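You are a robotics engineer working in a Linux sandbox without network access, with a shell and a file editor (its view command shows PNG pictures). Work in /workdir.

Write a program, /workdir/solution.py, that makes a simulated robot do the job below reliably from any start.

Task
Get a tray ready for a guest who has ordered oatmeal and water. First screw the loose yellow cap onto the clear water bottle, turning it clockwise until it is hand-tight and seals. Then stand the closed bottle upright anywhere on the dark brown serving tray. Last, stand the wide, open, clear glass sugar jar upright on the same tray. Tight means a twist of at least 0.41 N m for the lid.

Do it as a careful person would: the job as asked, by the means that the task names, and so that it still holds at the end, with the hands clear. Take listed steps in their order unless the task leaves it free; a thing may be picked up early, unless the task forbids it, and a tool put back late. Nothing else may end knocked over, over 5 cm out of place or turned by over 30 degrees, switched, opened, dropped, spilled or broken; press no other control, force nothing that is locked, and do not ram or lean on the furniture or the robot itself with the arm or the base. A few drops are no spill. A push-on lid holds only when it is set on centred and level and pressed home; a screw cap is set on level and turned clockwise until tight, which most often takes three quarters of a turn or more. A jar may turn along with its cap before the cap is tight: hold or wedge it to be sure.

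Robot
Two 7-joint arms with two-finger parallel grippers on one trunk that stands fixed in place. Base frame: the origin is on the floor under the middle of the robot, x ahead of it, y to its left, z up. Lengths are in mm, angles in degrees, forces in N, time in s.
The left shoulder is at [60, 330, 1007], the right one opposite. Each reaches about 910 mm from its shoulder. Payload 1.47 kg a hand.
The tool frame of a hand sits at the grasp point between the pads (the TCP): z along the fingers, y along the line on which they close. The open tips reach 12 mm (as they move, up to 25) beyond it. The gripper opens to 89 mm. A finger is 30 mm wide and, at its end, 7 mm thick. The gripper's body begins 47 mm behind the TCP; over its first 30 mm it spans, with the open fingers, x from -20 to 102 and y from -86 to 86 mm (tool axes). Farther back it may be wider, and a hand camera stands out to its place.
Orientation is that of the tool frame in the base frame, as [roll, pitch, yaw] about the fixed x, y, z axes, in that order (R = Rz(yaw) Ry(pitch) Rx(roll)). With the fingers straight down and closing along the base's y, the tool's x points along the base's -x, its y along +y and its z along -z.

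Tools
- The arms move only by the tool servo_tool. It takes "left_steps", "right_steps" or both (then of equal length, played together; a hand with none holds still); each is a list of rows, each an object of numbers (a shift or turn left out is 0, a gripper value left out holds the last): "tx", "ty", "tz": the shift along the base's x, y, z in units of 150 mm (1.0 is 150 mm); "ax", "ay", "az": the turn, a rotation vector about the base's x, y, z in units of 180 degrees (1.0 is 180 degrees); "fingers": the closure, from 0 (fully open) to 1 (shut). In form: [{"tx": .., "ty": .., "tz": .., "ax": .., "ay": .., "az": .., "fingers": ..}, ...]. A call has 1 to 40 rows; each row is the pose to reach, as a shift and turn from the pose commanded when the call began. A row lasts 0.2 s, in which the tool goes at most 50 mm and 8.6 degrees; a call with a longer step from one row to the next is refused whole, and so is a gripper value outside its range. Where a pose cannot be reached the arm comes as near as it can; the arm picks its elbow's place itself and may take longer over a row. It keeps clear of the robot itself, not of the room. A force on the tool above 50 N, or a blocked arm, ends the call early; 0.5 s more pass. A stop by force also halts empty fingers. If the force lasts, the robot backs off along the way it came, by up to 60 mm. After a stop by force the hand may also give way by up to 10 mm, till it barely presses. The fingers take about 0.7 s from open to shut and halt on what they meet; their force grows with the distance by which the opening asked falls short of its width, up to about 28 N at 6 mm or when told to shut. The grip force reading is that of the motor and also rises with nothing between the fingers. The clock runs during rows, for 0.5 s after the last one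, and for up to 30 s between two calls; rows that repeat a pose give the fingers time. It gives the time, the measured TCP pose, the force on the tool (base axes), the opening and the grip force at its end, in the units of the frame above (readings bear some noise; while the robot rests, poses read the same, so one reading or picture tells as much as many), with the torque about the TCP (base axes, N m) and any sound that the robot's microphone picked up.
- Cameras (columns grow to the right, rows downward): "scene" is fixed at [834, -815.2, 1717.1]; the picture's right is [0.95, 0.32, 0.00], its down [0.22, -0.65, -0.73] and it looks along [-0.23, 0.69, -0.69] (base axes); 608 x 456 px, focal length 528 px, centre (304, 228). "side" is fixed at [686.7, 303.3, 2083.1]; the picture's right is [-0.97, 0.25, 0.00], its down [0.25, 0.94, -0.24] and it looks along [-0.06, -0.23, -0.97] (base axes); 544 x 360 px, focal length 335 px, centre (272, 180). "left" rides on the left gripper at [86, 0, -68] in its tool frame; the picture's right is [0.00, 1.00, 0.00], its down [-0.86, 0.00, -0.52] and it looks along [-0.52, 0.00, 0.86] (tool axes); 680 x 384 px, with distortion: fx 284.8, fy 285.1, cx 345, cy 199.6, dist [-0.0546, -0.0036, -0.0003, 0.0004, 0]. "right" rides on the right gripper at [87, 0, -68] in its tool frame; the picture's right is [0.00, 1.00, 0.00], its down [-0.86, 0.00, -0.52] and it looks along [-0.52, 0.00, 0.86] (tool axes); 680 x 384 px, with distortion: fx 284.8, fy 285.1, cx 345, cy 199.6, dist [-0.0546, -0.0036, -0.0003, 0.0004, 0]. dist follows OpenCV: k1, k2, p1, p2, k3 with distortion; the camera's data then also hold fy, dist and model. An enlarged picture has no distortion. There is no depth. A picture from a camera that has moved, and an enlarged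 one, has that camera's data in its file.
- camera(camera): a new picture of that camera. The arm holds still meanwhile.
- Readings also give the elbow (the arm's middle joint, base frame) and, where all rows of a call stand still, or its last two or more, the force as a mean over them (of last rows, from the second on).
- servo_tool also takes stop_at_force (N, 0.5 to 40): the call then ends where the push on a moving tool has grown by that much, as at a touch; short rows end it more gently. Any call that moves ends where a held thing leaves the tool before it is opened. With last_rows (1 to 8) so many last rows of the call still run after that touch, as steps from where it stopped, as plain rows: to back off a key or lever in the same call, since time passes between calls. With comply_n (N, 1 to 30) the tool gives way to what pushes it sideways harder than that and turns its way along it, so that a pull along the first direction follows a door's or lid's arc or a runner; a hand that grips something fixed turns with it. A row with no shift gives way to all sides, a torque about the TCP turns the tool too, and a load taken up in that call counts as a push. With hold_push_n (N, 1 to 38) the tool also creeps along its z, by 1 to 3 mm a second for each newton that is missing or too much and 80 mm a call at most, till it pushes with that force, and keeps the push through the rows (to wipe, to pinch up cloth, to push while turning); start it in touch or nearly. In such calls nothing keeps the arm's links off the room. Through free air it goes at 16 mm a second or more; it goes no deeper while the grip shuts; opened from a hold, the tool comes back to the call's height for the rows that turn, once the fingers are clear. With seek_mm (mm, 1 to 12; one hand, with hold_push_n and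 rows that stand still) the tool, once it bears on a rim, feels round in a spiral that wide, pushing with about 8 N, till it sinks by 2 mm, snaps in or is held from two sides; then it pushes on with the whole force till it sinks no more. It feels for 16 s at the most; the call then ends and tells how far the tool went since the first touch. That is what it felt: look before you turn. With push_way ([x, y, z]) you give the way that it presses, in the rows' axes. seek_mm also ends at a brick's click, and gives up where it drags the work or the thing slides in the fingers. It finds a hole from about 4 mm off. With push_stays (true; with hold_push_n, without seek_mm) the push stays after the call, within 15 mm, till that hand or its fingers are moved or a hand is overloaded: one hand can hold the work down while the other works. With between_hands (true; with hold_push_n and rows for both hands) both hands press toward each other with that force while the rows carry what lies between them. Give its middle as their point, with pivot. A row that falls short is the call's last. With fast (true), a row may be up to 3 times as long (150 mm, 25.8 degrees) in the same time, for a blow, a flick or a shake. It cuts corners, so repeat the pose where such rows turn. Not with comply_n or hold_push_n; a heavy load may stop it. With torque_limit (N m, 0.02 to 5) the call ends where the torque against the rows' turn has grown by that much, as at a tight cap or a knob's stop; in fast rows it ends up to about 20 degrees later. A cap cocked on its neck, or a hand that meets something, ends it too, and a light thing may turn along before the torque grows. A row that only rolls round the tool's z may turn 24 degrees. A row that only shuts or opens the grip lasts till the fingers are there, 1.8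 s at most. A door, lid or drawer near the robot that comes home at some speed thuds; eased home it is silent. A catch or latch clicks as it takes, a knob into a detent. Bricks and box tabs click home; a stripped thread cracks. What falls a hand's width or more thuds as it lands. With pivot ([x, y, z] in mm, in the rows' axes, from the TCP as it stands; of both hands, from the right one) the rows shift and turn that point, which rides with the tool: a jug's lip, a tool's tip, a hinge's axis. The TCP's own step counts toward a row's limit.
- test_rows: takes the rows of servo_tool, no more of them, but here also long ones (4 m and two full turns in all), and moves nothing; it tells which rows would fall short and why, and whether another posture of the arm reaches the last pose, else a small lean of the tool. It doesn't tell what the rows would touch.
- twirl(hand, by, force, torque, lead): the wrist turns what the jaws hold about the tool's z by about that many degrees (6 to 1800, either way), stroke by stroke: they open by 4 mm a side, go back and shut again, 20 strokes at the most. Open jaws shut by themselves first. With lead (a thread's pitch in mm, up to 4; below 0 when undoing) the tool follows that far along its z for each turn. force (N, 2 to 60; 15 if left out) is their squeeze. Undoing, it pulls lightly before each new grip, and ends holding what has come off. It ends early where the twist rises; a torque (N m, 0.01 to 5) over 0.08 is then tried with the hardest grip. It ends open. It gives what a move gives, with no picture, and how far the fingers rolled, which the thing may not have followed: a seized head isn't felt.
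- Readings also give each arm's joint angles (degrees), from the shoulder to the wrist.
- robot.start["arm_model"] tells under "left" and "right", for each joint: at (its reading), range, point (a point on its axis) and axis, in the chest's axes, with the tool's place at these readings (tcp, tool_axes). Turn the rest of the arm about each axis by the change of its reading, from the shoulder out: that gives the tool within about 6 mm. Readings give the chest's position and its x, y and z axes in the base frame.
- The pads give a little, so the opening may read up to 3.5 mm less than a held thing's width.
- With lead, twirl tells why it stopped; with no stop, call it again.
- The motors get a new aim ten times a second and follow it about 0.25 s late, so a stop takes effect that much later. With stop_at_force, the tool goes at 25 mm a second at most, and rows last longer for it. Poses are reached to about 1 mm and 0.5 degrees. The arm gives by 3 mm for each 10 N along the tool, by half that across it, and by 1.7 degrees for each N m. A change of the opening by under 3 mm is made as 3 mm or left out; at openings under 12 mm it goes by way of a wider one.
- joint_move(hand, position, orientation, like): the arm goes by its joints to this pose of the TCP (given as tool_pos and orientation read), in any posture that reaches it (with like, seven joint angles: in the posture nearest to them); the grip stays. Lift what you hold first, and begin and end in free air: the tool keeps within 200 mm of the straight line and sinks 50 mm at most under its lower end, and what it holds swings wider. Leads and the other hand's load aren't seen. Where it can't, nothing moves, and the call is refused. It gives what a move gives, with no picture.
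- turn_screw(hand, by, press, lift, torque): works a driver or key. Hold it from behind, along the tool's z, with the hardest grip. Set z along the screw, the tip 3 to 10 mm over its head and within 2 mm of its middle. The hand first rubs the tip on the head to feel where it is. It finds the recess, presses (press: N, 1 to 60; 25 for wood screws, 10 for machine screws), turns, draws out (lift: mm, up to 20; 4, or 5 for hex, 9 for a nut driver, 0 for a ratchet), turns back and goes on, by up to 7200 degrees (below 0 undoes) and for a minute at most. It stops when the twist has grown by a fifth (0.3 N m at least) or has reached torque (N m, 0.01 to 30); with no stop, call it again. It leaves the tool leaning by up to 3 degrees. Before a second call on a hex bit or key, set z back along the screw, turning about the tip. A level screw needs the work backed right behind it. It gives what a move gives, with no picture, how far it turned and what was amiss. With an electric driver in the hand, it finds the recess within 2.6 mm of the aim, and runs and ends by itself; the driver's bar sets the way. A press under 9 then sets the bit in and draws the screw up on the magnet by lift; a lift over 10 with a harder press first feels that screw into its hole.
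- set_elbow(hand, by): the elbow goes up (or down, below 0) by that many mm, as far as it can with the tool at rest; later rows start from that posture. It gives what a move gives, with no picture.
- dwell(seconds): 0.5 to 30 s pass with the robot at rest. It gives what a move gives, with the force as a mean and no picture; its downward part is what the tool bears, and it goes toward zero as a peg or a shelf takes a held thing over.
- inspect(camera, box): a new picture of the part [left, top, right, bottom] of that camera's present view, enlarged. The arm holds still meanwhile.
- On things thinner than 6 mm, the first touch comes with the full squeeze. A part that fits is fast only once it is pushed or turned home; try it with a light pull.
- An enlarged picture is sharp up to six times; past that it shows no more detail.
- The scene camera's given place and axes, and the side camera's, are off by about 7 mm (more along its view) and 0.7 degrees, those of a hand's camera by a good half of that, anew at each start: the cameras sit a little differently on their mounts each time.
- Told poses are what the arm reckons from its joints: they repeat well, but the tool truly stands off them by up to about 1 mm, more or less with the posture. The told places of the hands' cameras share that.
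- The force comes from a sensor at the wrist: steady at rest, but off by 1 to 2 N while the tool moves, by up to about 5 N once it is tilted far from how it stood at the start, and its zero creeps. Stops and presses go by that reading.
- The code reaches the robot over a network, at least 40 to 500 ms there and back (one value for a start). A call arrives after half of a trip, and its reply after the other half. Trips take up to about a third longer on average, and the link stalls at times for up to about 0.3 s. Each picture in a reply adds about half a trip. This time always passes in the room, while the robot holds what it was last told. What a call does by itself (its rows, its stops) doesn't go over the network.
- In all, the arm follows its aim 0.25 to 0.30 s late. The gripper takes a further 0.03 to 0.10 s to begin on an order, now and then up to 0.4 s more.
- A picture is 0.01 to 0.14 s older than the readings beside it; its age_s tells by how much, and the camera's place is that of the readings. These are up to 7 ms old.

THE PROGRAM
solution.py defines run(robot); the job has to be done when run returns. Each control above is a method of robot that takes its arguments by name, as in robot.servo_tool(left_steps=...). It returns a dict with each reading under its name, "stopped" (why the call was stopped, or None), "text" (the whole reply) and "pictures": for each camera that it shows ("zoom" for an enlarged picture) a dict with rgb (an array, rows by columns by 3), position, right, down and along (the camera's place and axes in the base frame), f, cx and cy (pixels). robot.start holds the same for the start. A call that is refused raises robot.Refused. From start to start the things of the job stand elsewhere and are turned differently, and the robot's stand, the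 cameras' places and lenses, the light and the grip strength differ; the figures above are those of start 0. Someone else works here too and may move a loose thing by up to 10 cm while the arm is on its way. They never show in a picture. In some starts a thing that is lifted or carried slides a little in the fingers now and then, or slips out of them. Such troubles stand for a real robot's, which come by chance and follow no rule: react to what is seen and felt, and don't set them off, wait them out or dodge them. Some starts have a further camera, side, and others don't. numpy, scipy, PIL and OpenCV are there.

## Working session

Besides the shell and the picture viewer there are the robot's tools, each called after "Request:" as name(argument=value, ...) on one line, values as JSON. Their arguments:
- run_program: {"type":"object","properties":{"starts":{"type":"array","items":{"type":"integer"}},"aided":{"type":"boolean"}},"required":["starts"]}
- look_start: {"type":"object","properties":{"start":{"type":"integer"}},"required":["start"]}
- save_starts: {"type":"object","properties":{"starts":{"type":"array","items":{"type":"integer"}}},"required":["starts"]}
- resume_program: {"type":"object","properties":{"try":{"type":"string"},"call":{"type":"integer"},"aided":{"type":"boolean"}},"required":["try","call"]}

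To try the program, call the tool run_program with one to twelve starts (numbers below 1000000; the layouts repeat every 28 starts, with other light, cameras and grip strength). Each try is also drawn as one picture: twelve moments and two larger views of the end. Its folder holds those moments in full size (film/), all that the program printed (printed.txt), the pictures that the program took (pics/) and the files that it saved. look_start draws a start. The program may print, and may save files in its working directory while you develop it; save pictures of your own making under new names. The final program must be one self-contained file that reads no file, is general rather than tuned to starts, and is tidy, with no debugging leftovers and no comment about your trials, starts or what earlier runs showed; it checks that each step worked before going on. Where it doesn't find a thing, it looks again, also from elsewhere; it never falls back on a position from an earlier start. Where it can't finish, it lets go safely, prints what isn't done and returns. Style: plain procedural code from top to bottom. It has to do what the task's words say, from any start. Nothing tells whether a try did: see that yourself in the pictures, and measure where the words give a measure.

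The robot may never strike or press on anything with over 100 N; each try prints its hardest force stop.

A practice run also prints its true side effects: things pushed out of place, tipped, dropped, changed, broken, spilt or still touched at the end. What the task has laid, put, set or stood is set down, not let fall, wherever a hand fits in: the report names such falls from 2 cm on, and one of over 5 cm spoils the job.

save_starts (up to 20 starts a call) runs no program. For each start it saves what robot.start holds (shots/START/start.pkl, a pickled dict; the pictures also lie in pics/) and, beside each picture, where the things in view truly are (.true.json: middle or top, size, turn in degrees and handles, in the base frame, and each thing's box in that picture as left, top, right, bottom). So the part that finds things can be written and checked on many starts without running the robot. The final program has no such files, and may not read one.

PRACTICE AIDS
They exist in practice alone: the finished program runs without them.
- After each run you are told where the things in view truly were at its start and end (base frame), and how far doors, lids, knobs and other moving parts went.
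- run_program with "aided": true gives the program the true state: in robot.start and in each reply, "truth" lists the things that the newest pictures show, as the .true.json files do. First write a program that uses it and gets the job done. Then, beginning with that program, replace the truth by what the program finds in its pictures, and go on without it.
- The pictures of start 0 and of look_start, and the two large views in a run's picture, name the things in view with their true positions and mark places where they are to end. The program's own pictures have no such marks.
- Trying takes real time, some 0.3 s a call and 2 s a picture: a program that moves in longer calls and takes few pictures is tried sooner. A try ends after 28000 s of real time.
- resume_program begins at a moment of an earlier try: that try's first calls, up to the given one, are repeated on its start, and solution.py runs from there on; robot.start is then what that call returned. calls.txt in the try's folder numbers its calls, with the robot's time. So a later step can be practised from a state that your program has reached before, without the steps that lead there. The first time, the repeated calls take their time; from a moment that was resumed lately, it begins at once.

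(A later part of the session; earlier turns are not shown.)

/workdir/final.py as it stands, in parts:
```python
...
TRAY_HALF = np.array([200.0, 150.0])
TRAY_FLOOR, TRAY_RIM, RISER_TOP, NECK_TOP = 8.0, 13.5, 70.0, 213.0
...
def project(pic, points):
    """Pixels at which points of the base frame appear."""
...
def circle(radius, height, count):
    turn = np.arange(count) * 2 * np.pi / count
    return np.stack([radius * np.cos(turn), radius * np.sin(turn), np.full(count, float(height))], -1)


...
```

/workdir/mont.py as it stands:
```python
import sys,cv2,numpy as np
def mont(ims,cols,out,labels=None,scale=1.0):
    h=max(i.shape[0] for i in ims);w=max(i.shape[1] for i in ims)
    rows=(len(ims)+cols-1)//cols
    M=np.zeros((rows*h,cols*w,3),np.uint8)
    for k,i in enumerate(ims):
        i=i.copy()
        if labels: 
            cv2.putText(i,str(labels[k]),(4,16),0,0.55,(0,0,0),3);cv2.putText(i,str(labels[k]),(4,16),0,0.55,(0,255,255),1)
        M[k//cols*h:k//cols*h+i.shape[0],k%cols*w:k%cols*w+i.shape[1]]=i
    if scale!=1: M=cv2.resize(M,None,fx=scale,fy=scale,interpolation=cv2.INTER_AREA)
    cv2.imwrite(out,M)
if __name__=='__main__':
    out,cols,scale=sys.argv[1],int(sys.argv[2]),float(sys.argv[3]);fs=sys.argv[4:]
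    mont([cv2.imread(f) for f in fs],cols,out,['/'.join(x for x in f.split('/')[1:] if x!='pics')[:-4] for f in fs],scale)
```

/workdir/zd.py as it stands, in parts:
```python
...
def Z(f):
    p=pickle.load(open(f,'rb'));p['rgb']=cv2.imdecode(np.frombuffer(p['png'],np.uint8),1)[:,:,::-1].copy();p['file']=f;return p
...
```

```bash
cd /workdir && cat src/d_arm.py src/e_scene.py
```

```text
# ---------------------------------------------------------------- arms

def act(job, control, **arguments):
    """Use one of the robot's controls and keep its readings; gives why it was stopped, or None."""
    job.now.update(getattr(job.robot, control)(**arguments))
    return job.now["stopped"]


def pose(job, hand):
    axes = Rotation.from_euler("xyz", job.now[hand + "_orientation"], degrees=True).as_matrix()
    return np.array(job.now[hand + "_tool_pos"], float), axes


def bearing(hand, place):
    away = place - SHOULDER[hand]
    return np.degrees(np.arctan2(away[1], away[0]))


def aim(hand, place, tilt, roll=0.0):
    """Tool axes with the fingers tilted from straight down, away from the shoulder toward a place."""
    return Rotation.from_euler("ZYZ", [bearing(hand, place), 180 - tilt, 180 + roll], degrees=True).as_matrix()


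def move(job, hand, position, axes=None, speed=160.0, **options):
    """Go in a straight line, with a soft start and end; gives why the move was stopped, or None."""
    start, start_axes = pose(job, hand)
    turn = np.zeros(3) if axes is None else np.degrees(Rotation.from_matrix(axes @ start_axes.T).as_rotvec())
    seconds = max(np.linalg.norm(position - start), 4.5 * np.linalg.norm(turn)) / speed
    pace = np.convolve(np.ones(min(int(5 * seconds) + 1, 38)), np.ones(3))
    steps = np.outer(pace.cumsum() / pace.sum(), np.r_[(position - start) / 150, turn / 180])
    rows = [dict(zip(("tx", "ty", "tz", "ax", "ay", "az"), step)) for step in steps.tolist()]
    return act(job, "servo_tool", **{hand + "_steps": rows}, **options)


def lower(job, hand, by, speed=12.0):
    """Go down until something is touched; tells whether that happened."""
    return bool(move(job, hand, pose(job, hand)[0] - UP * by, speed=speed, stop_at_force=3.5))


def rise(job, hand, by):
    move(job, hand, pose(job, hand)[0] + UP * by, speed=40)


def set_opening(job, hand, opening):
    act(job, "servo_tool", **{hand + "_steps": [{"fingers": 1 - opening / 89}] * 3})


def holds(job, hand, thing):
    return thing.held[0] < job.now[hand + "_width"] < thing.held[1] and job.now[hand + "_finger_force"] > 5


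def lookout(job, hand, place):
    """Pose high above a place, or as near to it as the arm reaches."""
    away = unit((place - SHOULDER[hand]) * LEVEL) * np.clip(apart(place, SHOULDER[hand]), 380, 670)
    return SHOULDER[hand] + away + UP * (job.top + LOOKOUT), aim(hand, place, 35)


def go_above(job, hand, place):
    """Rise clear of everything and go above a place, with the elbow up and the camera looking down."""
    here = pose(job, hand)[0]
    for stop in [place] if here[2] > job.top + LOOKOUT - 50 else [here, place]:
        position, axes = lookout(job, hand, stop)
        swing = float(bearing(hand, position) * -np.sign(SHOULDER[hand][1]))
        try:
            stopped = act(job, "joint_move", hand=hand, position=position.tolist(), like=[swing, 0, 0, 100, 0, 45, 0],
                          orientation=Rotation.from_matrix(axes).as_euler("xyz", degrees=True).tolist())
        except job.robot.Refused:
            stopped = move(job, hand, position, axes)
        if stopped:
            raise RuntimeError(f"the {hand} arm was stopped: {stopped}")


def park(job, hand):
    go_above(job, hand, lane(job, PARKED[hand], 40))


# ---------------------------------------------------------------- the counter and what is on it

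def lane(job, y, depth=None):
    """Places on the counter at y, by default in the middle of the bare lane along its front edge."""
    x = np.polyval(job.edge, y) + (job.lane if depth is None else depth)
    return np.stack(np.broadcast_arrays(x, y, job.top), -1)


def behind_edge(job, places):
    return places[..., 0] - np.polyval(job.edge, places[..., 1])


def within_tray(job, places):
    """How far places lie inside the tray's outline; below zero, how far outside."""
    local = (places - job.tray[:3]) @ Rotation.from_euler("z", job.tray[3], degrees=True).as_matrix()
    beyond = np.abs(local[..., :2]) - TRAY_HALF
    return -np.linalg.norm(np.maximum(beyond, 0), axis=-1) - np.minimum(beyond.max(-1), 0)


def on_ground(job, places):
    """Places brought to the height of the counter, or of the tray's floor."""
    return places * LEVEL + UP * (job.top + TRAY_FLOOR * (within_tray(job, places) > 0))[..., None]


def look(job, hand, box=None):
    """A picture from a hand's camera, or an enlarged part of it, with the camera's place corrected."""
    if box is None:
        act(job, "camera", camera=hand)
    else:
        act(job, "inspect", camera=hand, box=box)
    pic = job.now["pictures"][hand if box is None else "zoom"]
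    job.pic = {**pic, "position": pic["position"] + pose(job, hand)[1] @ job.mount[hand]}
    return job.pic


def examine(job, hand, pic, thing, foot, loose=0):
    """Enlarge the part of a picture where a thing should be; gives its foot, or None if it isn't there.

    With loose, the thing may be that much higher or lower, and its height is measured too."""
    heights = thing.low - 8 - loose, thing.high + 8 + loose
    pixels = project(pic, foot + np.vstack([circle(thing.radius + 22, height, 12) for height in heights]))
    first, last = np.clip([pixels.min(0), pixels.max(0)], 0, pic["rgb"].shape[1::-1]).astype(int)
    if (last - first).min() < 20:
        return None
    score = score_of(thing, look(job, hand, first.tolist() + last.tolist()))
    found = peaks(score, [level_grid(foot + UP * up, 14, 1) for up in range(-loose, loose + 1, 2)])[0]
    free = 3 if loose else 2
    found[:free], quality = climb(lambda x: score(np.r_[x, foot[free:]])[0], found[:free], 0.7)
    return found if quality > thing.sure else None


def search(job, hand, thing, near):
    """Find a thing from above, beginning near a place and going on along the counter."""
    for shift in ([0, 0, 0], [-50, 110, 0], [-50, -110, 0], [70, 220, 0], [70, -220, 0]):
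        place = near + shift
        place[1] = np.clip(place[1], *((-130, 560) if hand == "left" else (-460, 90)))
        go_above(job, hand, lane(job, place[1], np.clip(behind_edge(job, place) - 90, -30, 150)))
        pic = look(job, hand)
        feet = on_ground(job, level_grid(lane(job, place[1], 170), [180, 340], 3 if thing is JAR else 2))
        if thing is JAR:
            feet = np.vstack([feet, feet + UP * RISER_TOP])
        for foot in peaks(score_of(thing, pic), feet, 3):
            found = examine(job, hand, pic, thing, foot)
            if found is not None:
                return found
    raise RuntimeError(f"the {thing.name} is not to be seen standing on the counter")


def find_tray(job):
    """Look at the tray from above and note its pose, which begins with the middle of its foot."""
    for y in (330, 470, 220):
        go_above(job, "left", lane(job, y, 80))
        pic = look(job, "left")
        poses = np.mgrid[-150:151:15, -240:241:15, 0:1, -30:150:6].reshape(4, -1).T + np.r_[lane(job, y, 160), 0]
        job.tray = peaks(tray_score(pic, 15), poses)[0]
        for score in (tray_score(pic, 6), tray_score(pic, 2)):
            job.tray, quality = climb(lambda x: score(x)[0], job.tray, 4.0)
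        if quality > 0.35:
            return
    raise RuntimeError("the tray is not to be seen")


def survey(job):
    """Find the counter's edge and height, how the hands' cameras sit, the tray and the bare lane."""
    first = [job.now["pictures"][hand] for hand in SHOULDER]
    job.edge = counter_edge(first, job.top)
    for hand, y, before in zip(SHOULDER, (330, -130), first):
        go_above(job, hand, lane(job, y, 80))
        job.mount[hand] = mount_error([before, look(job, hand)], *pose(job, hand), job.now[hand + "_width"])

    find_tray(job)
    job.top = job.tray[2]
    job.edge = counter_edge(first, job.top)

    pic = look(job, "right")
    grid = level_grid(lane(job, -130, 180) + UP * RISER_TOP, [160, 340], 4)
    red, _, blue = (sample(pic, tint, grid) for tint in tints(pic))
    wood = ndimage.binary_opening((red - blue > 0.45) & (red > np.median(red) - 0.25), np.ones((10, 10)))
    job.lane = behind_edge(job, grid[wood]).min(initial=200) / 2 - 5


def lane_spot(job, thing, near, fits=lambda spots: True):
    """The nearest place on the lane that the left hand reaches, is clear of the tray and fits a further need."""
    for depth in np.linspace(job.lane, thing.body + 12, 4):
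        spots = lane(job, np.arange(-320.0, 320.0, 5), depth)
        clear = (within_tray(job, spots) < -thing.body - 15) & (apart(spots, SHOULDER["left"]) < 840) & fits(spots)
        if clear.any():
            return spots[clear][apart(spots[clear], near).argmin()]
    raise RuntimeError(f"there is no room on the counter for the {thing.name}")


def tray_spot(job, along):
    """A place on the tray's long axis."""
    turn = np.radians(job.tray[3])
    return on_ground(job, job.tray[:3] + along * np.array([np.cos(turn), np.sin(turn), 0]))
```

```bash
cd /workdir && cat src/f_job.py; cat dev.py
```

```text
# ---------------------------------------------------------------- taking and setting down

def grasp_pose(hand, thing, foot, share=0.0, taken_at=None):
    """Pose of the hand on a thing, or a share of the way back to where the approach begins."""
    ahead, right, up, tilt = np.add(thing.grip, share * np.array(thing.standoff))
    if thing is JAR:
        lean = 0.28 * max(apart(foot if taken_at is None else taken_at, SHOULDER[hand]) - 780, 0)
        up, tilt = up + 0.8 * lean, tilt + lean
    forward = unit((foot - SHOULDER[hand]) * LEVEL)
    return foot + ahead * forward + right * np.cross(forward, UP) + up * UP, aim(hand, foot, tilt, thing.roll)


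def hanging(job, hand, thing, taken_at):
    """Where the foot of the thing in a hand is, if it hasn't slid."""
    foot = position = pose(job, hand)[0]
    for _ in range(4):
        foot = foot + position - grasp_pose(hand, thing, foot, 0.0, taken_at)[0]
    return foot


def sag(job, hand, thing, foot):
    """How far a held thing has slid down in the fingers: the jar by its outline, the bottle by its ring."""
    pic = look(job, hand)
    drops = np.arange(0, 45, 1.5)
    if thing is JAR:
        return foot[2] - peaks(glass_score(thing, pic), [level_grid(foot - UP * drop, 12, 1.5) for drop in drops])[0][2]
    front = foot + thing.radius * unit((pic["position"] - foot) * LEVEL)
    return drops[sample(pic, yellowness(pic), [front + np.outer(thing.low - drops, UP)])[0] > 0.3].max(initial=0)


def grasp(job, hand, thing, foot):
    """Close in on a thing, looking again on the way; gives its foot once it is held, else None."""
    set_opening(job, hand, thing.opening)
    for share in (1.0, 0.6, 0.3):
        stopped = move(job, hand, *grasp_pose(hand, thing, foot, share), speed=160 * share)
        seen = None if stopped else examine(job, hand, look(job, hand), thing, foot)
        if seen is None:
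            move(job, hand, *grasp_pose(hand, thing, foot, 1.0))
            return None
        foot = seen
    position, axes = grasp_pose(hand, thing, foot)
    move(job, hand, position + UP * (4 if thing is CAP else 0), axes, speed=25, stop_at_force=5)
    if np.linalg.norm(pose(job, hand)[0] - position) < 8:
        if thing is CAP and lower(job, hand, 14, speed=6):
            foot[2] = pose(job, hand)[0][2] - TIPS
            move(job, hand, *grasp_pose(hand, thing, foot), speed=25)
        set_opening(job, hand, 0)
        if holds(job, hand, thing):
            return foot
    release(job, hand, thing, foot)
    return None


def take(job, hand, thing, near):
    """Find a thing and grasp it; gives where it stands."""
    for attempt in range(TRIES):
        if attempt or np.linalg.norm(pose(job, hand)[0] - grasp_pose(hand, thing, near, 1.0)[0]) > 50:
            near = search(job, hand, thing, near)
        foot = grasp(job, hand, thing, near)
        if foot is not None:
            return foot
    raise RuntimeError(f"the {thing.name} could not be grasped")


def release(job, hand, thing, taken_at):
    """Let go and back off; gives the place under the hand, where the thing should now stand."""
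    foot = hanging(job, hand, thing, taken_at)
    set_opening(job, hand, thing.opening)
    for share in (0.5, 1.0):
        move(job, hand, *grasp_pose(hand, thing, foot, share, taken_at), speed=120 * share)
    return on_ground(job, foot) + UP * RISER_TOP * over_riser(job, foot, taken_at)


def over_riser(job, foot, taken_at):
    return taken_at[2] > job.top + RISER_TOP / 2 and behind_edge(job, foot) > job.lane + 15


def can_stand(job, thing, foot, taken_at):
    """Whether a carried thing hangs over level ground, rather than the tray's rim or the riser's edge."""
    over_rim = -thing.body - 5 < within_tray(job, foot) < thing.body + 15
    return apart(foot, taken_at) < 10 or not (over_rim or over_riser(job, foot, taken_at))


def route(job, start, end, lift):
    """Short legs that take a thing from where it stands to above another place, by the lane."""
    if max(within_tray(job, start), within_tray(job, end)) > 0:
        lift = max(lift, RIM_LIFT)
    corners = [start, start + UP * lift]
    if within_tray(job, start) < 0 and behind_edge(job, start) > job.lane + 25:
        way_out = lane(job, start[1])
        corners += [np.r_[way_out[:2], start[2] + lift], way_out + UP * lift]
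    corners.append(np.r_[end[:2], job.top + lift])
    return [foot for a, b in zip(corners, corners[1:])
            for foot in np.linspace(a, b, int(np.linalg.norm(b - a) / 130 + 1.95))[1:]]


def carry(job, hand, thing, start, end, lift=LOW_LIFT):
    """Carry a held thing to above a place, raising it by as much as it slides; tells whether it arrived.

    The way ends where the thing is felt to slip or to touch something, unless it can't stand there."""
    legs, slid = route(job, start, end, lift), 0.0
    rise(job, hand, 4)
    while legs and slid < 60:
        position, axes = grasp_pose(hand, thing, legs[0] + UP * slid, 0.0, start)
        stopped = move(job, hand, position, axes, speed=25, stop_at_force=2.5)
        foot = hanging(job, hand, thing, start)
        if not holds(job, hand, thing) or (stopped and can_stand(job, thing, foot, start)):
            return False
        more = 0 if thing is CAP or over_riser(job, foot, start) else sag(job, hand, thing, foot) - slid
        if stopped:
            more = max(more, 12)
        else:
            legs.pop(0)
        if more > 6:
            rise(job, hand, more)
            slid += more
    return not legs


def set_down(job, hand, thing, taken_at):
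    """Lower a carried thing until it stands and let go; gives where it should now be."""
    if holds(job, hand, thing):
        lower(job, hand, hanging(job, hand, thing, taken_at)[2] - job.top + 8)
    return release(job, hand, thing, taken_at)


def bring(job, hand, thing, near, goal):
    """Take a thing and stand it at a goal; gives where it is then seen standing."""
    for _ in range(TRIES):
        start = take(job, hand, thing, near)
        carry(job, hand, thing, start, goal)
        near = set_down(job, hand, thing, start)
        seen = examine(job, hand, look(job, hand), thing, near)
        if seen is not None and apart(seen, goal) < 20:
            return seen
    raise RuntimeError(f"the {thing.name} could not be brought to its place")


def serve(job, thing, foot, along):
    """Stand a thing on the tray, and see from above that it is well within the rim."""
    for _ in range(TRIES):
        foot = bring(job, "left", thing, foot, tray_spot(job, along))
        find_tray(job)
        if within_tray(job, foot) > thing.body + 15:
            return
    raise RuntimeError(f"the {thing.name} does not stand on the tray")


# ---------------------------------------------------------------- the cap

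def turn_over(job, foot):
    """Put the held cap down and turn it over, by two quarter turns in the corner of the fingertips."""
    plumb, leaning, swung = (aim("right", SHOULDER["left"], tilt) for tilt in (0, 62, -28))
    move(job, "right", pose(job, "right")[0], plumb, speed=80)
    lower(job, "right", pose(job, "right")[0][2] - job.top - 10)
    for height, in_hand in ((CAP.high / 2, [-12, 0, 20.5]), (CAP.radius, [-2, 0, 21])):
        set_opening(job, "right", 42)
        rise(job, "right", 6)
        position = foot + UP * height - leaning @ in_hand
        move(job, "right", position + UP * 12, leaning, speed=80, stop_at_force=8)
        move(job, "right", position, leaning, speed=12, stop_at_force=3.5)
        set_opening(job, "right", 0)
        rise(job, "right", 14)
        move(job, "right", foot + UP * 28 - swung @ in_hand, swung, speed=80, stop_at_force=8)
        if not holds(job, "right", CAP):
            break
        lower(job, "right", 25, speed=6)
    set_opening(job, "right", CAP.opening)
    rise(job, "right", 60)


def hold_bottle(job, bottle):
    """Hold the bottle where it stands within the right hand's reach; gives that place."""
    for _ in range(TRIES):
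        start = take(job, "left", BOTTLE, bottle)
        if apart(start, SHOULDER["right"]) < SCREW_REACH:
            return start
        spot = lane_spot(job, BOTTLE, start, lambda spots: apart(spots, SHOULDER["right"]) < SCREW_REACH - 10)
        carry(job, "left", BOTTLE, start, spot)
        bottle = set_down(job, "left", BOTTLE, start)
    raise RuntimeError("the bottle could not be brought within the right hand's reach")


def seat_cap(job, bottle):
    """Set the held cap on the held bottle; tells whether it has sunk over the neck."""
    neck = bottle + UP * NECK_TOP
    move(job, "right", *grasp_pose("right", CAP, neck + UP * 22), speed=80)
    pic = look(job, "right")
    ring = examine(job, "right", pic, BOTTLE, bottle)
    cap = examine(job, "right", pic, CAP, neck + UP * 24, loose=14)
    if ring is None or cap is None:
        return False
    hang = pose(job, "right")[0] - cap
    move(job, "right", np.r_[ring[:2], neck[2] + 3] + hang, speed=25, stop_at_force=4)
    lower(job, "right", 18, speed=6)
    if pose(job, "right")[0][2] - hang[2] > neck[2] - 7.5:
        act(job, "servo_tool", right_steps=[{}] * 5, hold_push_n=5, seek_mm=5)
    if pose(job, "right")[0][2] - hang[2] > neck[2] - 6:
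        return False
    set_opening(job, "right", 46)
    move(job, "right", *grasp_pose("right", CAP, ring + UP * (NECK_TOP - 6.5)), speed=25)
    return True


def tighten(job):
    """Turn the seated cap clockwise; tells whether it ran down its thread and then bears the twist."""
    act(job, "twirl", hand="right", by=900, force=20, torque=TWIST, lead=3)
    slack = job.now["right_moment"][2]
    set_opening(job, "right", 0)
    for _ in range(20 if job.now["fingers rolled"] > 120 else 0):
        act(job, "servo_tool", right_steps=[{"az": -1 / 180}] * 3)
        if holds(job, "right", CAP) and job.now["right_moment"][2] - slack >= TWIST:
            return True
    return False


def screw_on(job, bottle):
    """Take the held cap to the held bottle and screw it on; tells whether it is tight, else it is lost."""
    beside = bottle + 50 * unit((pose(job, "right")[0] - bottle) * LEVEL)
    move(job, "right", *grasp_pose("right", CAP, beside + UP * (NECK_TOP + 25)), speed=120)
    for _ in range(TRIES):
        if not holds(job, "right", CAP):
            return False
        if seat_cap(job, bottle):
            if tighten(job):
                return True
            act(job, "twirl", hand="right", by=-450, force=30, lead=-3)
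            set_opening(job, "right", 0)
    raise RuntimeError("the cap does not take the thread")


def fetch_cap(job, cap, bottle):
    """Take the cap just seen out of the left hand's way; tells whether it is held, closed side up."""
    upside_down = hollow_up(job.pic, cap)
    start = grasp(job, "right", CAP, cap)
    if start is None:
        return False
    job.top += start[2] - cap[2]
    aside = lane(job, min(PARKED["right"], bottle[1] - 240), job.lane - 8)
    if not carry(job, "right", CAP, start, aside, LOW_LIFT if bottle[1] > start[1] else NECK_TOP + 40):
        set_down(job, "right", CAP, start)
        return False
    if upside_down:
        turn_over(job, aside)
    return not upside_down


def close_bottle(job):
    """Screw the cap onto the bottle; gives where the closed bottle stands."""
    bottle = cap = lane(job, -100, 160)
    for _ in range(2 * TRIES):
        bottle, cap = search(job, "right", BOTTLE, bottle), search(job, "right", CAP, cap)
        if apart(bottle, cap) < ELBOW_ROOM:
            park(job, "right")
            spot = lane_spot(job, BOTTLE, bottle, lambda spots: apart(spots, cap) > ELBOW_ROOM + 12)
            bottle = bring(job, "left", BOTTLE, bottle, spot)
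            park(job, "left")
        elif fetch_cap(job, cap, bottle):
            bottle = hold_bottle(job, bottle)
            tight = screw_on(job, bottle)
            cap = pose(job, "right")[0]
            set_opening(job, "right", CAP.opening)
            rise(job, "right", 40)
            park(job, "right")
            release(job, "left", BOTTLE, bottle)
            if tight:
                return bottle
            park(job, "left")
        else:
            cap = pose(job, "right")[0]
    raise RuntimeError("the cap could not be brought to the bottle")


# ---------------------------------------------------------------- the job

def let_go(job, hand):
    """Set down what a hand holds, open it and draw it back."""
    if job.now[hand + "_finger_force"] > 5 and job.now[hand + "_width"] > 2:
        lower(job, hand, pose(job, hand)[0][2] - job.top, speed=25)
        set_opening(job, hand, min(job.now[hand + "_width"] + 30, 89))
        position, axes = pose(job, hand)
        move(job, hand, position - 70 * axes[:, 2] + UP * 40, speed=40)


def run(robot):
    job = SimpleNamespace(robot=robot, now=dict(robot.start), mount=dict.fromkeys(SHOULDER, np.zeros(3)), top=865.0)
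    to_do = ["screw the cap onto the bottle", "stand the bottle on the tray", "stand the jar on the tray"]
    try:
        survey(job)
        bottle = close_bottle(job)
        to_do.pop(0)

        find_tray(job)
        serve(job, CLOSED, bottle, 95)
        to_do.pop(0)

        jar = bring(job, "right", JAR, lane(job, -380, 240), lane_spot(job, JAR, lane(job, -20)))
        park(job, "right")
        find_tray(job)
        serve(job, JAR, jar, -60)
    except (RuntimeError, robot.Refused) as trouble:
        print(f"Not done: {', '.join(to_do)}. Reason: {trouble}.")
        for hand in ("right", "left"):
            let_go(job, hand)


# ================= dev logging (not in final)
import pickle, sys, traceback
np.set_printoptions(precision=1, suppress=True, linewidth=200)
_D = SimpleNamespace(n=0, T={}, log=None, pic=None, q=0, last={})
_NAME = {"cap": "lid", "open bottle": "water bottle", "closed bottle": "water bottle", "jar": "brown sugar jar"}
def _log(*a):
    if _D.log is None: _D.log = open("log.txt", "w")
    print(*a, file=_D.log, flush=True)
def _foot(n):
    t = _D.T.get(n)
    return None if t is None else np.array(t["centre"][:2] + [t["foot_top_z"][0]])
_act = act
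def act(job, control, **a):
    _D.n += 1
    try:
        r = getattr(job.robot, control)(**a)
    except job.robot.Refused as e:
        _log(_D.n, "REFUSED", control, e); raise
    job.now.update(r)
    for t in r.get("truth") or []:
        if t["name"] not in ("lid", "water bottle", "brown sugar jar", "serving tray"): continue
        _D.T[t["name"]] = t
        v = np.r_[_foot(t["name"]), t["tilt"]]
        if t["name"] not in _D.last or np.abs(v - _D.last[t["name"]]).max() > 2.5:
            _D.last[t["name"]] = v
            _log("      TRUE", t["name"], v, "yaw", t["yaw"])
    if control not in ("camera", "inspect"):
        h = a.get("hand") or ("left" if "left_steps" in a else "right")
        who = "/".join(f.name for f in traceback.extract_stack()[-4:-1] if f.name != "run")
        n = job.now
        _log(_D.n, "t%.0f" % n["clock"], who, h[0].upper(), np.array(n[h + "_tool_pos"]), "F", np.array(n[h + "_force"]), "Mz", n[h + "_moment"][2], "w", n[h + "_width"], n[h + "_finger_force"],
             "q", np.round(n[h + "_joint angles"]).astype(int), [l.replace("the force on the tool changed by as much as was asked","TOUCH").split("; the commanded")[0] for l in r["text"].split("\n") if l and not l.startswith(("left_", "right_", "chest", "clock", "truth", "head pan")) and "joints allow" not in l] or "")
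    return r["stopped"]
_look = look
def look(job, hand, box=None):
    p = _look(job, hand, box)
    _D.pic = {k: v for k, v in p.items() if k != "rgb"}
    _D.pic.update(T=dict(_D.T), hand=hand, tool=pose(job, hand), top=job.top, png=cv2.imencode(".png", p["rgb"][:, :, ::-1])[1].tobytes())
    if box is None: pickle.dump(_D.pic, open("w%03d.pkl" % _D.n, "wb"))
    return p
_score_of = score_of
def score_of(*a):
    f = _score_of(*a)
    def g(x):
        r = f(x); _D.q = (np.array(x), r[0])
        return r
    return g
_examine = examine
def examine(job, hand, pic, thing, foot, *a, **k):
    n = _D.n
    r = _examine(job, hand, pic, thing, foot, *a, **k)
    who = traceback.extract_stack()[-2].name
    if _D.n > n:
        t = _foot(_NAME[thing.name])
        pickle.dump(dict(_D.pic, thing=thing.name, foot=foot, who=who), open("z%03d.pkl" % _D.n, "wb"))
        _log(_D.n, "   SEE", who, hand, thing.name, "NONE" if r is None else "ok", "q %.2f" % _D.q[1], _D.q[0], "exp", _D.q[0][:3] - foot, "err", None if t is None else _D.q[0][:3] - t)
    else:
        _log("   SEE", who, thing.name, "out of view")
    return r
_survey = survey
def survey(job):
    _survey(job)
    _log("SURVEY top %.1f lane %.1f" % (job.top, job.lane), "edge", job.edge, "tray", job.tray, job.mount)
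_sag = sag
def sag(job, hand, thing, foot):
    r = _sag(job, hand, thing, foot)
    t = _foot(_NAME[thing.name])
    if r > 4 or (t is not None and foot[2] - t[2] > 4): _log("   SAG", thing.name, r, None if t is None else round(foot[2] - t[2]))
    return r
_find_tray = find_tray
def find_tray(job):
    _find_tray(job)
    _log("TRAY", job.tray, "q %.2f" % tray_score(dict(_D.pic, rgb=job.now["pictures"]["left"]["rgb"]), 2)(job.tray)[0])
_run = run
def run(robot):
    try:
        _run(robot)
    except Exception:
        _log(traceback.format_exc()); print(traceback.format_exc()[-200:])
```

```bash
cd /workdir && ls runs | tail -15; cat lg.sh; cat zd.py; ls runs/019_start15 | head -30; ./lg.sh 019_start15 1 50 220
```

```text
016_start0
017_start0
018_start0
019_start10
019_start11
019_start14
019_start15
019_start16
019_start17
019_start18
019_start20
019_start6
019_start7
019_start8
019_start9
#!/bin/sh
# lg.sh run from to : log lines between call numbers
awk -v a=$2 -v b=$3 '{ if ($1 ~ /^[0-9]+$/) n=$1; if (n>=a && n<=b) print }' runs/$1/log.txt | sed 's/.head pan, tilt: [^]]*].//; s/ q \[[^]]*\]//; s/  */ /g; s/\[ /[/g' | cut -c1-${4:-170}
import pickle,glob,sys,numpy as np,cv2
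from mont import mont
exec(open('final.py').read())
np.set_printoptions(precision=1,suppress=True,linewidth=200)
NAME = {"cap": "lid", "open bottle": "water bottle", "closed bottle": "water bottle", "jar": "brown sugar jar"}
TH={t.name:t for t in (CAP,BOTTLE,CLOSED,JAR)}
def Z(f):
    p=pickle.load(open(f,'rb'));p['rgb']=cv2.imdecode(np.frombuffer(p['png'],np.uint8),1)[:,:,::-1].copy();p['file']=f;return p
def tf(p,n=None):
    t=p['T'].get(NAME[p['thing']] if n is None else n)
    return None if t is None else np.array(t['centre'][:2]+[t['foot_top_z'][0]])
def draw(p,th,f,col=(0,0,255),im=None):
    im=p['rgb'][:,:,::-1].copy() if im is None else im
    for h in (th.low,th.high):
        for u in project(p,f+circle(th.radius,h,36)): cv2.circle(im,tuple(np.clip(np.round(u),-9,9999).astype(int).tolist()),1,col,-1)
    return im
def lab(p): return p['file'].split('start')[1][:-4]
calls.txt
film
film.png
log.txt
pics
printed.txt
solution.py
w002.pkl
w004.pkl
w006.pkl
w007.pkl
w009.pkl
w012.pkl
w016.pkl
w020.pkl
w025.pkl
w029.pkl
w032.pkl
w037.pkl
w041.pkl
w046.pkl
w050.pkl
w053.pkl
w058.pkl
w062.pkl
w067.pkl
w071.pkl
w076.pkl
w080.pkl
w083.pkl
1 t4 survey/survey/go_above L [532.8 330.3 1229.4] F [0.6 -0.1 -1. ] Mz -0.01 w 88.8 0.1 
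3 t7 survey/survey/go_above R [563.5 -130. 1229.7] F [0.2 0. -0.2] Mz -0.01 w 88.8 0.1 
5 t8 find_tray/find_tray/go_above L [532.6 330.3 1229.8] F [0.7 -0.3 -0.9] Mz 0.01 w 88.8 0.1 
TRAY [647.9 305.9 875.4 1.2] q 0.48
SURVEY top 875.4 lane 82.9 edge (np.float64(-0.06361222339304531), np.float64(469.4047005268704)) tray [647.9 305.9 875.4 1.2] {'left': array([-5.3, 2.1, 6.8]), 'right': array([-0.8, 2.3, -2.4])}
8 t10 close_bottle/search/go_above R [545.7 -100.2 1239.7] F [0.3 0. -0.3] Mz -0.01 w 88.8 0.1 
10 SEE search right open bottle ok q 0.51 [679.6 -21. 875.4] exp [-0.2 -1. 0. ] err [-5.4 -4. 18.4]
11 t11 close_bottle/search/go_above R [545.6 -100.2 1240.2] F [0.3 -0.1 0. ] Mz 0.01 w 88.8 0.0 
13 SEE search right cap ok q 0.75 [562.2 -112.2 875.4] exp [0.4 -0.2 0. ] err None
14 t14 close_bottle/park/go_above R [538.6 -438.5 1240.6] F [0. 0.1 0.2] Mz -0.02 w 88.8 0.0 
15 t15 take/search/go_above L [589.8 -21.3 1240.1] F [0.6 -0.7 -1.9] Mz 0.02 w 88.8 0.0 
17 SEE search left open bottle ok q 0.41 [681.6 -17.2 875.4] exp [0.9 1.8 0. ] err [-3.4 -0.2 18.4]
18 t17 take/grasp/set_opening L [589.7 -20.8 1240.5] F [0.7 -0.7 -1.1] Mz 0.01 w 88.8 0.1 
 TRUE lid [561. -115. 857. 0.] yaw -176.0
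19 t19 take/grasp/move L [549. 57.1 1129.9] F [1.6 0.1 -1.9] Mz -0.13 w 88.8 0.0 
21 SEE grasp left open bottle NONE q 0.25 [669.9 -9.6 875.4] exp [-11.7 7.6 0. ] err [-15.1 7.4 18.4]
22 t21 take/grasp/move L [547.9 55.8 1131. ] F [0.9 -0.3 -1.7] Mz -0.08 w 88.8 0.1 
23 t23 take/search/go_above L [547.3 55.8 1240.3] F [0.4 -0.3 -1.2] Mz 0.01 w 88.8 0.0 
24 t25 take/search/go_above L [591. -15.9 1241.7] F [0.4 -0.4 -1. ] Mz 0.0 w 88.8 0.0 
26 SEE search left open bottle ok q 0.41 [681.6 -17.1 875.4] exp [-0.9 0.1 0. ] err [-3.4 -0.1 18.4]
27 t28 take/grasp/set_opening L [591.9 -17.5 1239.9] F [0.4 -0.7 -1.2] Mz 0.02 w 88.8 0.1 
28 t30 take/grasp/move L [548.4 57.7 1130.4] F [1.2 -0.3 -1.6] Mz -0.08 w 88.8 0.1 
30 SEE grasp left open bottle ok q 0.27 [669.7 -9.7 875.4] exp [-11.9 7.4 0. ] err [-15.3 7.3 18.4]
31 t32 take/grasp/move L [589.5 35. 1068.7] F [1.1 0.3 -1.7] Mz -0.15 w 88.8 0.0 
33 SEE grasp left open bottle NONE q 0.11 [668. -4.4 875.4] exp [-1.7 5.3 0. ] err [-17. 12.6 18.4]
34 t34 take/grasp/move L [536.4 63.3 1130.4] F [1. -0.4 -1.3] Mz -0.05 w 88.8 0.1 
35 t36 take/search/go_above L [536. 62.9 1240.9] F [-0.1 -0.2 -1.5] Mz 0.0 w 88.8 0.1 
36 t38 take/search/go_above L [590.9 -16.4 1241.8] F [0.1 -0.4 -1.3] Mz 0.01 w 88.8 0.0 
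38 SEE search left open bottle ok q 0.44 [681.7 -17.6 875.4] exp [-0.8 -0.5 0. ] err [-3.3 -0.6 18.4]
39 t41 take/grasp/set_opening L [591.8 -17.7 1240.4] F [0.2 -0.1 -1.1] Mz -0.01 w 88.8 0.0 
40 t43 take/grasp/move L [548.5 57.3 1129.9] F [1. 0. -1.9] Mz -0.1 w 88.8 0.1 
42 SEE grasp left open bottle NONE q 0.22 [669.5 -9.4 875.4] exp [-12.1 8.3 0. ] err [-15.5 7.6 18.4]
43 t44 take/grasp/move L [549.6 56.9 1131.3] F [1.1 0. -1.4] Mz -0.1 w 88.8 0.0 
44 t46 take/search/go_above L [549.4 56.1 1240.8] F [0.3 -0.8 -1.3] Mz 0.03 w 88.8 0.0 
45 t48 take/search/go_above L [591.7 -18.5 1240.6] F [0.2 -0.7 -1.1] Mz 0.02 w 88.8 0.1 
47 SEE search left open bottle ok q 0.44 [681.9 -17.5 875.4] exp [-0.7 0.1 0. ] err [-3.1 -0.5 18.4]
48 t50 take/grasp/set_opening L [591.5 -18. 1240.7] F [0.4 -0.4 -1.3] Mz 0.0 w 88.8 0.0 
49 t52 take/grasp/move L [549. 56.5 1130.2] F [0.6 -0.1 -1.3] Mz -0.07 w 88.8 0.0 
```

```bash
cd /workdir && for r in runs/01[5-9]_start*; do echo $r $(grep -m1 "^TRAY" $r/log.txt) $(grep -m1 "TRUE serving" $r/log.txt); done; cat > t1.py <<'E'
from zd import *
ims=[]
for r,tr in (('019_start15',[647.9,305.9,875.4,1.2]),):
    p=Z(f'runs/{r}/w006.pkl'); im=cv2.resize(p['rgb'][:,:,::-1],None,fx=2,fy=2)
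    t=p['T']['serving tray']; print(t)
    for pose_,col in ((tr,(0,0,255)),(t['centre'][:2]+[t['foot_top_z'][0],t['yaw']],(0,255,0))):
        along = np.linspace(-0.8, 0.8, 12)
        normals = np.repeat([1, 1j, -1, -1j], len(along))
        square = normals * (1 + 1j * np.tile(along, 4))
        rim = (square.real * TRAY_HALF[0] + 1j * square.imag * TRAY_HALF[1])*np.exp(1j*np.radians(pose_[3]))
        for u in project(p,np.array(pose_[:3])+np.c_[rim.real,rim.imag,np.full(len(rim),TRAY_RIM)]): cv2.circle(im,tuple((2*u).astype(int).tolist()),2,col,-1)
    cv2.imwrite('v.png',im)
E
python3 t1.py
```

```text
runs/015_start0 TRAY [696.5 258.2 866.1 86.7] q 0.59 TRUE serving tray [692. 259. 865. 0.] yaw 87.0
runs/015_start1 TRAY [670.3 265. 858.4 88.8] q 0.69 TRUE serving tray [668. 264. 859. 0.] yaw -91.0
runs/015_start19 TRAY [590.2 500.4 854.5 105.4] q 0.67 TRUE serving tray [590. 499. 855. 0.] yaw 105.0
runs/015_start2 TRAY [642.9 428. 858.7 87. ] q 0.66 TRUE serving tray [640. 425. 858. 0.] yaw 87.0
runs/015_start25 TRAY [717.9 420.9 869.8 101.1] q 0.59 TRUE serving tray [714. 423. 870. 0.] yaw 101.0
runs/015_start3 TRAY [695.8 276.2 874.6 81.9] q 0.63 TRUE serving tray [692. 275. 874. 0.] yaw 82.0
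runs/016_start0 TRAY [696.6 257.7 865.3 86.6] q 0.61 TRUE serving tray [692. 259. 865. 0.] yaw 87.0
runs/017_start0
runs/018_start0 TRAY [696.5 257.6 865.7 86.7] q 0.60 TRUE serving tray [692. 259. 865. 0.] yaw 87.0
runs/019_start10 TRAY [646.9 369.5 873.7 86.5] q 0.73 TRUE serving tray [648. 369. 873. 0.] yaw -93.0
runs/019_start11 TRAY [683. 259.7 863.8 3.7] q 0.39 TRUE serving tray [681. 254. 858. 0.] yaw -176.0
runs/019_start14 TRAY [673.2 463. 857.4 111.3] q 0.69 TRUE serving tray [671. 460. 856. 0.] yaw -69.0
runs/019_start15 TRAY [647.9 305.9 875.4 1.2] q 0.48 TRUE serving tray [641. 297. 857. 0.] yaw 1.0
runs/019_start16 TRAY [666. 421.7 867. 133.6] q 0.38 TRUE serving tray [659. 424. 858. 0.] yaw -46.0
runs/019_start17 TRAY [697.1 365.6 879.6 42.3] q 0.48 TRUE serving tray [695. 365. 873. 0.] yaw 43.0
runs/019_start18 TRAY [652.6 404.8 863.4 -12.2] q 0.58 TRUE serving tray [650. 403. 862. 0.] yaw 168.0
runs/019_start20 TRAY [686.4 354.7 866.5 15.7] q 0.77 TRUE serving tray [690. 354. 868. 0.] yaw -164.0
runs/019_start6 TRAY [620.1 418.8 871.4 71.3] q 0.68 TRUE serving tray [620. 419. 872. 0.] yaw -109.0
runs/019_start7 TRAY [633. 348.8 865.6 87.1] q 0.65 TRUE serving tray [630. 348. 866. 0.] yaw 87.0
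runs/019_start8 TRAY [702.8 271.1 855.4 -9.6] q 0.53 TRUE serving tray [698. 269. 857. 0.] yaw -10.0
runs/019_start9 TRAY [614.2 327.7 860. 67. ] q 0.71 TRUE serving tray [610. 326. 860. 0.] yaw -113.0
{'name': 'serving tray', 'centre': [641.0, 297.0, 866.0], 'size': [400.0, 300.0, 18.0], 'yaw': 1.0, 'tilt': 0, 'foot_top_z': [857.0, 875.0]}grep: runs/017_start0/log.txt: No such file or directory
grep: runs/017_start0/log.txt: No such file or directory
```

View /workdir/v.png

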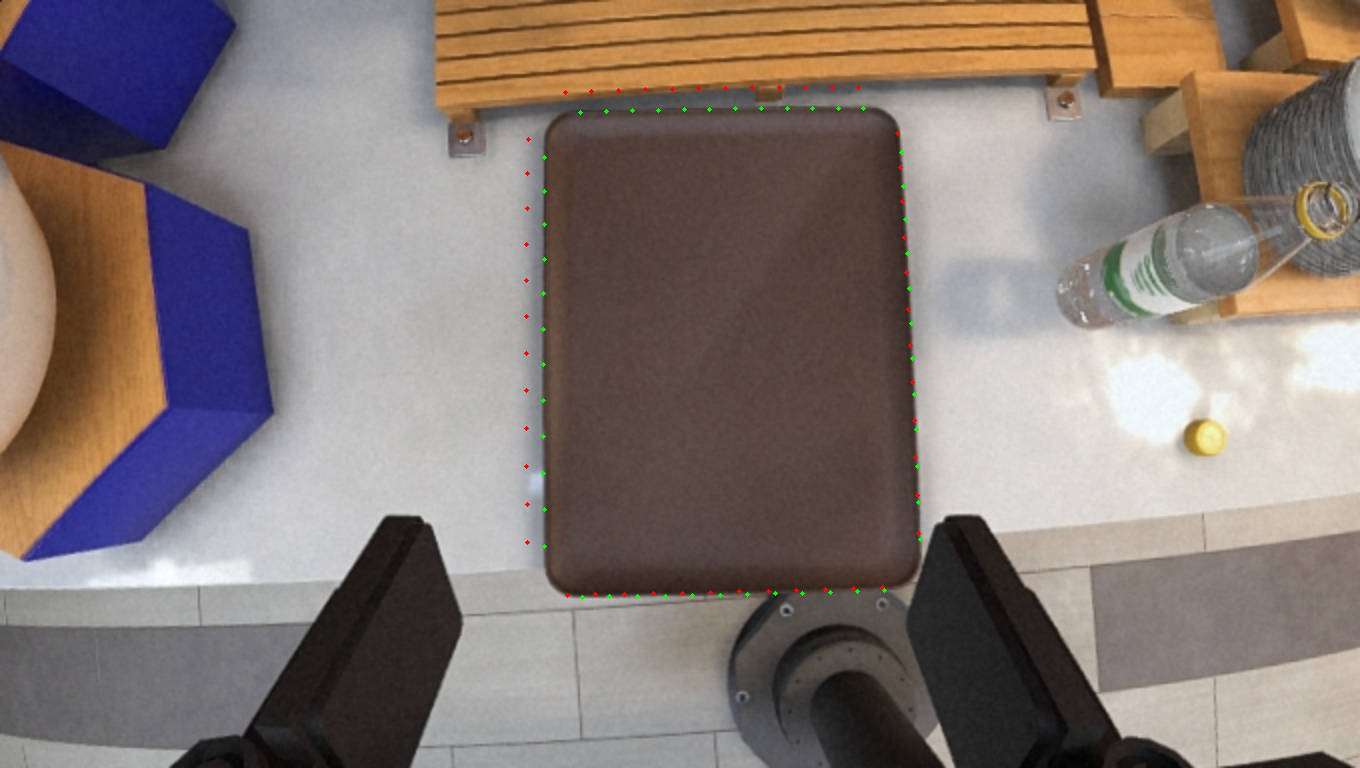

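```bash
cd /workdir && ./lg.sh 019_start11 14 36 200; echo; ./lg.sh 019_start16 60 112 200 | grep -v "search\|go_above" | cut -c1-180
```

```text
14 t14 fetch_cap/grasp/set_opening R [551.4 -99.5 1228.9] F [-0.1 1.2 -0.6] Mz -0.11 w 53.8 0.0 
15 t20 fetch_cap/grasp/move R [525.7 -83.1 1139.6] F [-0.2 0.5 -0.3] Mz -0.01 w 53.8 0.1 
17 SEE grasp right cap ok q 0.74 [553.8 -68.7 863.8] exp [1.5 0. 0. ] err [-1.2 0.3 5.8]
18 t22 fetch_cap/grasp/move R [537.9 -77.7 1039.3] F [-0.2 0.4 -0.5] Mz -0.01 w 53.8 0.0 
20 SEE grasp right cap ok q 0.73 [552.5 -68.7 863.8] exp [-1.4 0. 0. ] err [-2.5 0.3 5.8]
21 t25 fetch_cap/grasp/move R [544.4 -72.2 965.6] F [-0.1 0. -0.3] Mz 0.0 w 53.8 0.1 
23 SEE grasp right cap ok q 0.64 [550.8 -68.5 863.8] exp [-1.6 0.2 0. ] err [-4.2 0.5 5.8]
24 t30 fetch_cap/grasp/move R [550.4 -68.8 893.9] F [0.1 0.2 -0.6] Mz 0.02 w 53.8 0.1 
25 t33 grasp/lower/move R [550.9 -68.8 879.8] F [-0.5 -0.5 0.4] Mz 0.02 w 53.8 0.1 
26 t35 fetch_cap/grasp/set_opening R [551.4 -68.4 882.6] F [-0.7 0.3 4.3] Mz 0.01 w 31.2 27.4 
27 t36 carry/rise/move R [551.1 -68.9 883.3] F [0.2 0.4 -0.4] Mz 0.0 w 31.2 26.9 
 TRUE lid [554. -69. 890. 0.] yaw 178.0
28 t39 fetch_cap/carry/move R [550.6 -68.6 914.8] F [0. 0.1 -0.6] Mz -0.01 w 31.2 28.0 
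 TRUE lid [550. -193. 888. 0.] yaw 166.0
29 t45 fetch_cap/carry/move R [545.9 -192.6 913. ] F [0.5 0.2 -0.7] Mz -0.01 w 31.2 27.9 
 TRUE lid [552. -222. 856. 83.] yaw 149.0
30 t47 fetch_cap/carry/move R [545.5 -223.2 914.2] F [0.8 0.1 1.1] Mz 0.01 w 0.0 21.0 ['stopped in row 8 (right hand): the held thing left the tool']
 TRUE lid [544. -172. 855. 90.] yaw -79.0
31 t48 set_down/release/set_opening R [545.5 -223.1 914.1] F [0. 0. -0.2] Mz 0.0 w 53.8 0.1 
 TRUE lid [543. -166. 852. 90.] yaw -79.0
32 t52 set_down/release/move R [530.8 -226.5 1039.5] F [-0.1 0.3 -0.8] Mz -0.02 w 53.8 0.0 
33 t54 set_down/release/move R [516.6 -229.6 1164.2] F [0.2 0.4 -0.3] Mz -0.01 w 53.8 0.0 
34 t58 close_bottle/search/go_above R [516.2 -229.6 1229.2] F [-0.4 1.9 -0.5] Mz -0.17 w 53.8 0.0 
35 t60 close_bottle/search/go_above R [626.6 11.4 1229.5] F [-0.1 0.9 -0.7] Mz -0.08 w 53.8 0.1 

60 SEE grasp right cap ok q 0.45 [519.8 -73.9 867. ] exp [-3.3 0.1 0. ] err [-7.2 0.1 9. ]
61 t75 fetch_cap/grasp/move R [520.2 -74. 897.2] F [0. -0.2 0. ] Mz 0.0 w 54.1 0.0 
62 t78 grasp/lower/move R [520.5 -74.4 883.2] F [-0.2 0. -0.2] Mz 0.0 w 54.1 0.1 
63 t80 fetch_cap/grasp/set_opening R [520.7 -74.4 883. ] F [-0.5 -0.6 1.8] Mz 0.0 w 31.2 27.8 
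 TRUE lid [526. -74. 862. 0.] yaw 178.0
64 t81 carry/rise/move R [520.3 -74.3 887.3] F [0.1 0. -0.2] Mz 0.0 w 31.2 27.9 
 TRUE lid [526. -74. 892. 0.] yaw 178.0
65 t83 fetch_cap/carry/move R [520.3 -73.8 917.3] F [0. -0.1 -0.5] Mz -0.01 w 31.2 27.9 
 TRUE lid [523. -196. 892. 0.] yaw 166.0
66 t89 fetch_cap/carry/move R [517.4 -195.4 916.9] F [0.2 -0.1 -0.3] Mz 0.0 w 31.2 27.9 
 TRUE lid [521. -321. 891. 0.] yaw 151.0
67 t95 fetch_cap/carry/move R [515.9 -318.6 916.4] F [-0.1 0.2 -0.5] Mz 0.0 w 31.2 28.3 
 TRUE lid [519. -444. 892. 0.] yaw 135.0
68 t101 fetch_cap/carry/move R [514.4 -440.2 917. ] F [0.1 -0.1 -0.4] Mz 0.0 w 31.2 27.4 
72 t106 take/grasp/set_opening L [450.5 84. 1231.7] F [0.3 0.1 0.8] Mz -0.04 w 88.9 0.0 
73 t108 take/grasp/move L [405.6 152.3 1122. ] F [0.4 0.2 0.2] Mz -0.06 w 88.9 0.2 
75 SEE grasp left open bottle ok q 0.48 [537.4 87.1 867. ] exp [-4.3 4.3 0. ] err [-5.6 3.1 9. ]
76 t110 take/grasp/move L [455.7 128.8 1060.4] F [0.8 -0.1 0.9] Mz -0.05 w 88.9 0.0 
78 SEE grasp left open bottle ok q 0.33 [536.8 88.9 867. ] exp [-0.7 1.7 0. ] err [-6.2 4.9 9. ]
79 t113 take/grasp/move L [495.4 109.7 1013.7] F [0.7 0. 0.7] Mz -0.07 w 88.9 0.2 
81 SEE grasp left open bottle ok q 0.26 [533. 88.3 867. ] exp [-3.8 -0.5 0. ] err [-10. 4.3 9. ]
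82 t116 take/grasp/move L [530.6 89.2 966.2] F [1. 0. 1.] Mz -0.09 w 88.9 0.0 
83 t118 take/grasp/set_opening L [531.1 90.1 966.7] F [0.7 0.3 0.8] Mz -0.03 w 60.1 27.9 
 TRUE water bottle [542. 83. 861. 0.] yaw -14.0
84 t119 carry/rise/move L [530.6 89.6 969.6] F [0.8 -0.1 -3.4] Mz -0.06 w 60.1 27.2 
 TRUE water bottle [543. 82. 883. 0.] yaw -14.0
85 t121 hold_bottle/carry/move L [531.2 89.1 991.6] F [0.7 0. -3.5] Mz -0.06 w 60.1 27.4 
 SAG open bottle 4.5 9
 TRUE water bottle [542. 3. 882. 1.] yaw -21.0
87 t125 hold_bottle/carry/move L [531.6 10.9 990.8] F [0.8 -0.1 -3.4] Mz -0.06 w 60.1 27.6 
 SAG open bottle 0.0 9
 TRUE water bottle [542. 2. 858. 1.] yaw -21.0
89 t129 set_down/lower/move L [531.5 10.4 967.1] F [0.9 -0.2 -2.3] Mz -0.06 w 60.1 27.2 ['stopped in row 14 (left hand): TOUCH']
90 t130 set_down/release/set_opening L [531.5 10.4 967. ] F [0.8 0.1 0.9] Mz -0.08 w 88.9 0.0 
91 t133 set_down/release/move L [469.5 53. 1044.2] F [0.7 -0.2 0.8] Mz -0.04 w 88.9 0.1 
92 t135 set_down/release/move L [407.1 95.1 1122. ] F [0.6 -0.1 0.7] Mz -0.06 w 88.9 0.0 
93 t136 take/grasp/set_opening L [407.3 94.9 1122. ] F [0.6 0. 0.8] Mz -0.06 w 88.9 0.1 
94 t137 take/grasp/move L [407.3 94.9 1122.1] F [0.6 0. 0.8] Mz -0.06 w 88.9 0.0 
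96 SEE grasp left open bottle ok q 0.51 [536.3 6.4 867. ] exp [3.1 -2.9 0. ] err [-4.7 3.4 9. ]
97 t139 take/grasp/move L [460.7 57.3 1060. ] F [0.6 -0.2 1. ] Mz -0.04 w 88.9 0.0 
99 SEE grasp left open bottle ok q 0.38 [536.4 6.8 867. ] exp [0.1 0.5 0. ] err [-4.6 3.8 9. ]
100 t142 take/grasp/move L [497.2 32.8 1014. ] F [0.8 0.1 0.9] Mz -0.08 w 88.9 0.1 
102 SEE grasp left open bottle ok q 0.27 [532.3 7.8 867. ] exp [-4.1 0.9 0. ] err [-8.7 4.8 9. ]
103 t146 take/grasp/move L [530.7 9.3 967. ] F [0.8 -0.2 0.9] Mz -0.05 w 88.9 0.1 
104 t147 take/grasp/set_opening L [530.8 9.8 967.4] F [0.4 1.6 4.4] Mz -0.12 w 60.1 27.4 
 TRUE lid [536. -42. 1105. 0.] yaw -179.0
105 t152 close_bottle/screw_on/move R [530.3 -42.1 1130.9] F [0.1 -0.2 -0.3] Mz -0.01 w 31.2 27.7 
 TRUE lid [538. 8. 1103. 0.] yaw -176.0
106 t154 screw_on/seat_cap/move R [532.3 7.7 1128. ] F [0.1 -0.3 -0.1] Mz -0.02 w 31.2 27.9 
108 SEE seat_cap right open bottle NONE q 0.21 [536.5 2.5 867. ] exp [4.2 -5.2 0. ] err [-4.5 0.5 9. ]
109 SEE seat_cap right cap ok q 0.70 [539.9 7.9 1098. ] exp [7.6 0.1 -6. ] err [1.9 -0.1 -5. ]
110 t155 screw_on/seat_cap/move R [532.1 7.8 1127.9] F [0.3 -0.2 -0.3] Mz -0.01 w 31.2 27.6 
112 SEE seat_cap right open bottle NONE q 0.19 [536.9 2.7 867. ] exp [4.6 -5. 0. ] err [-4.1 0.7 9. ]
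```

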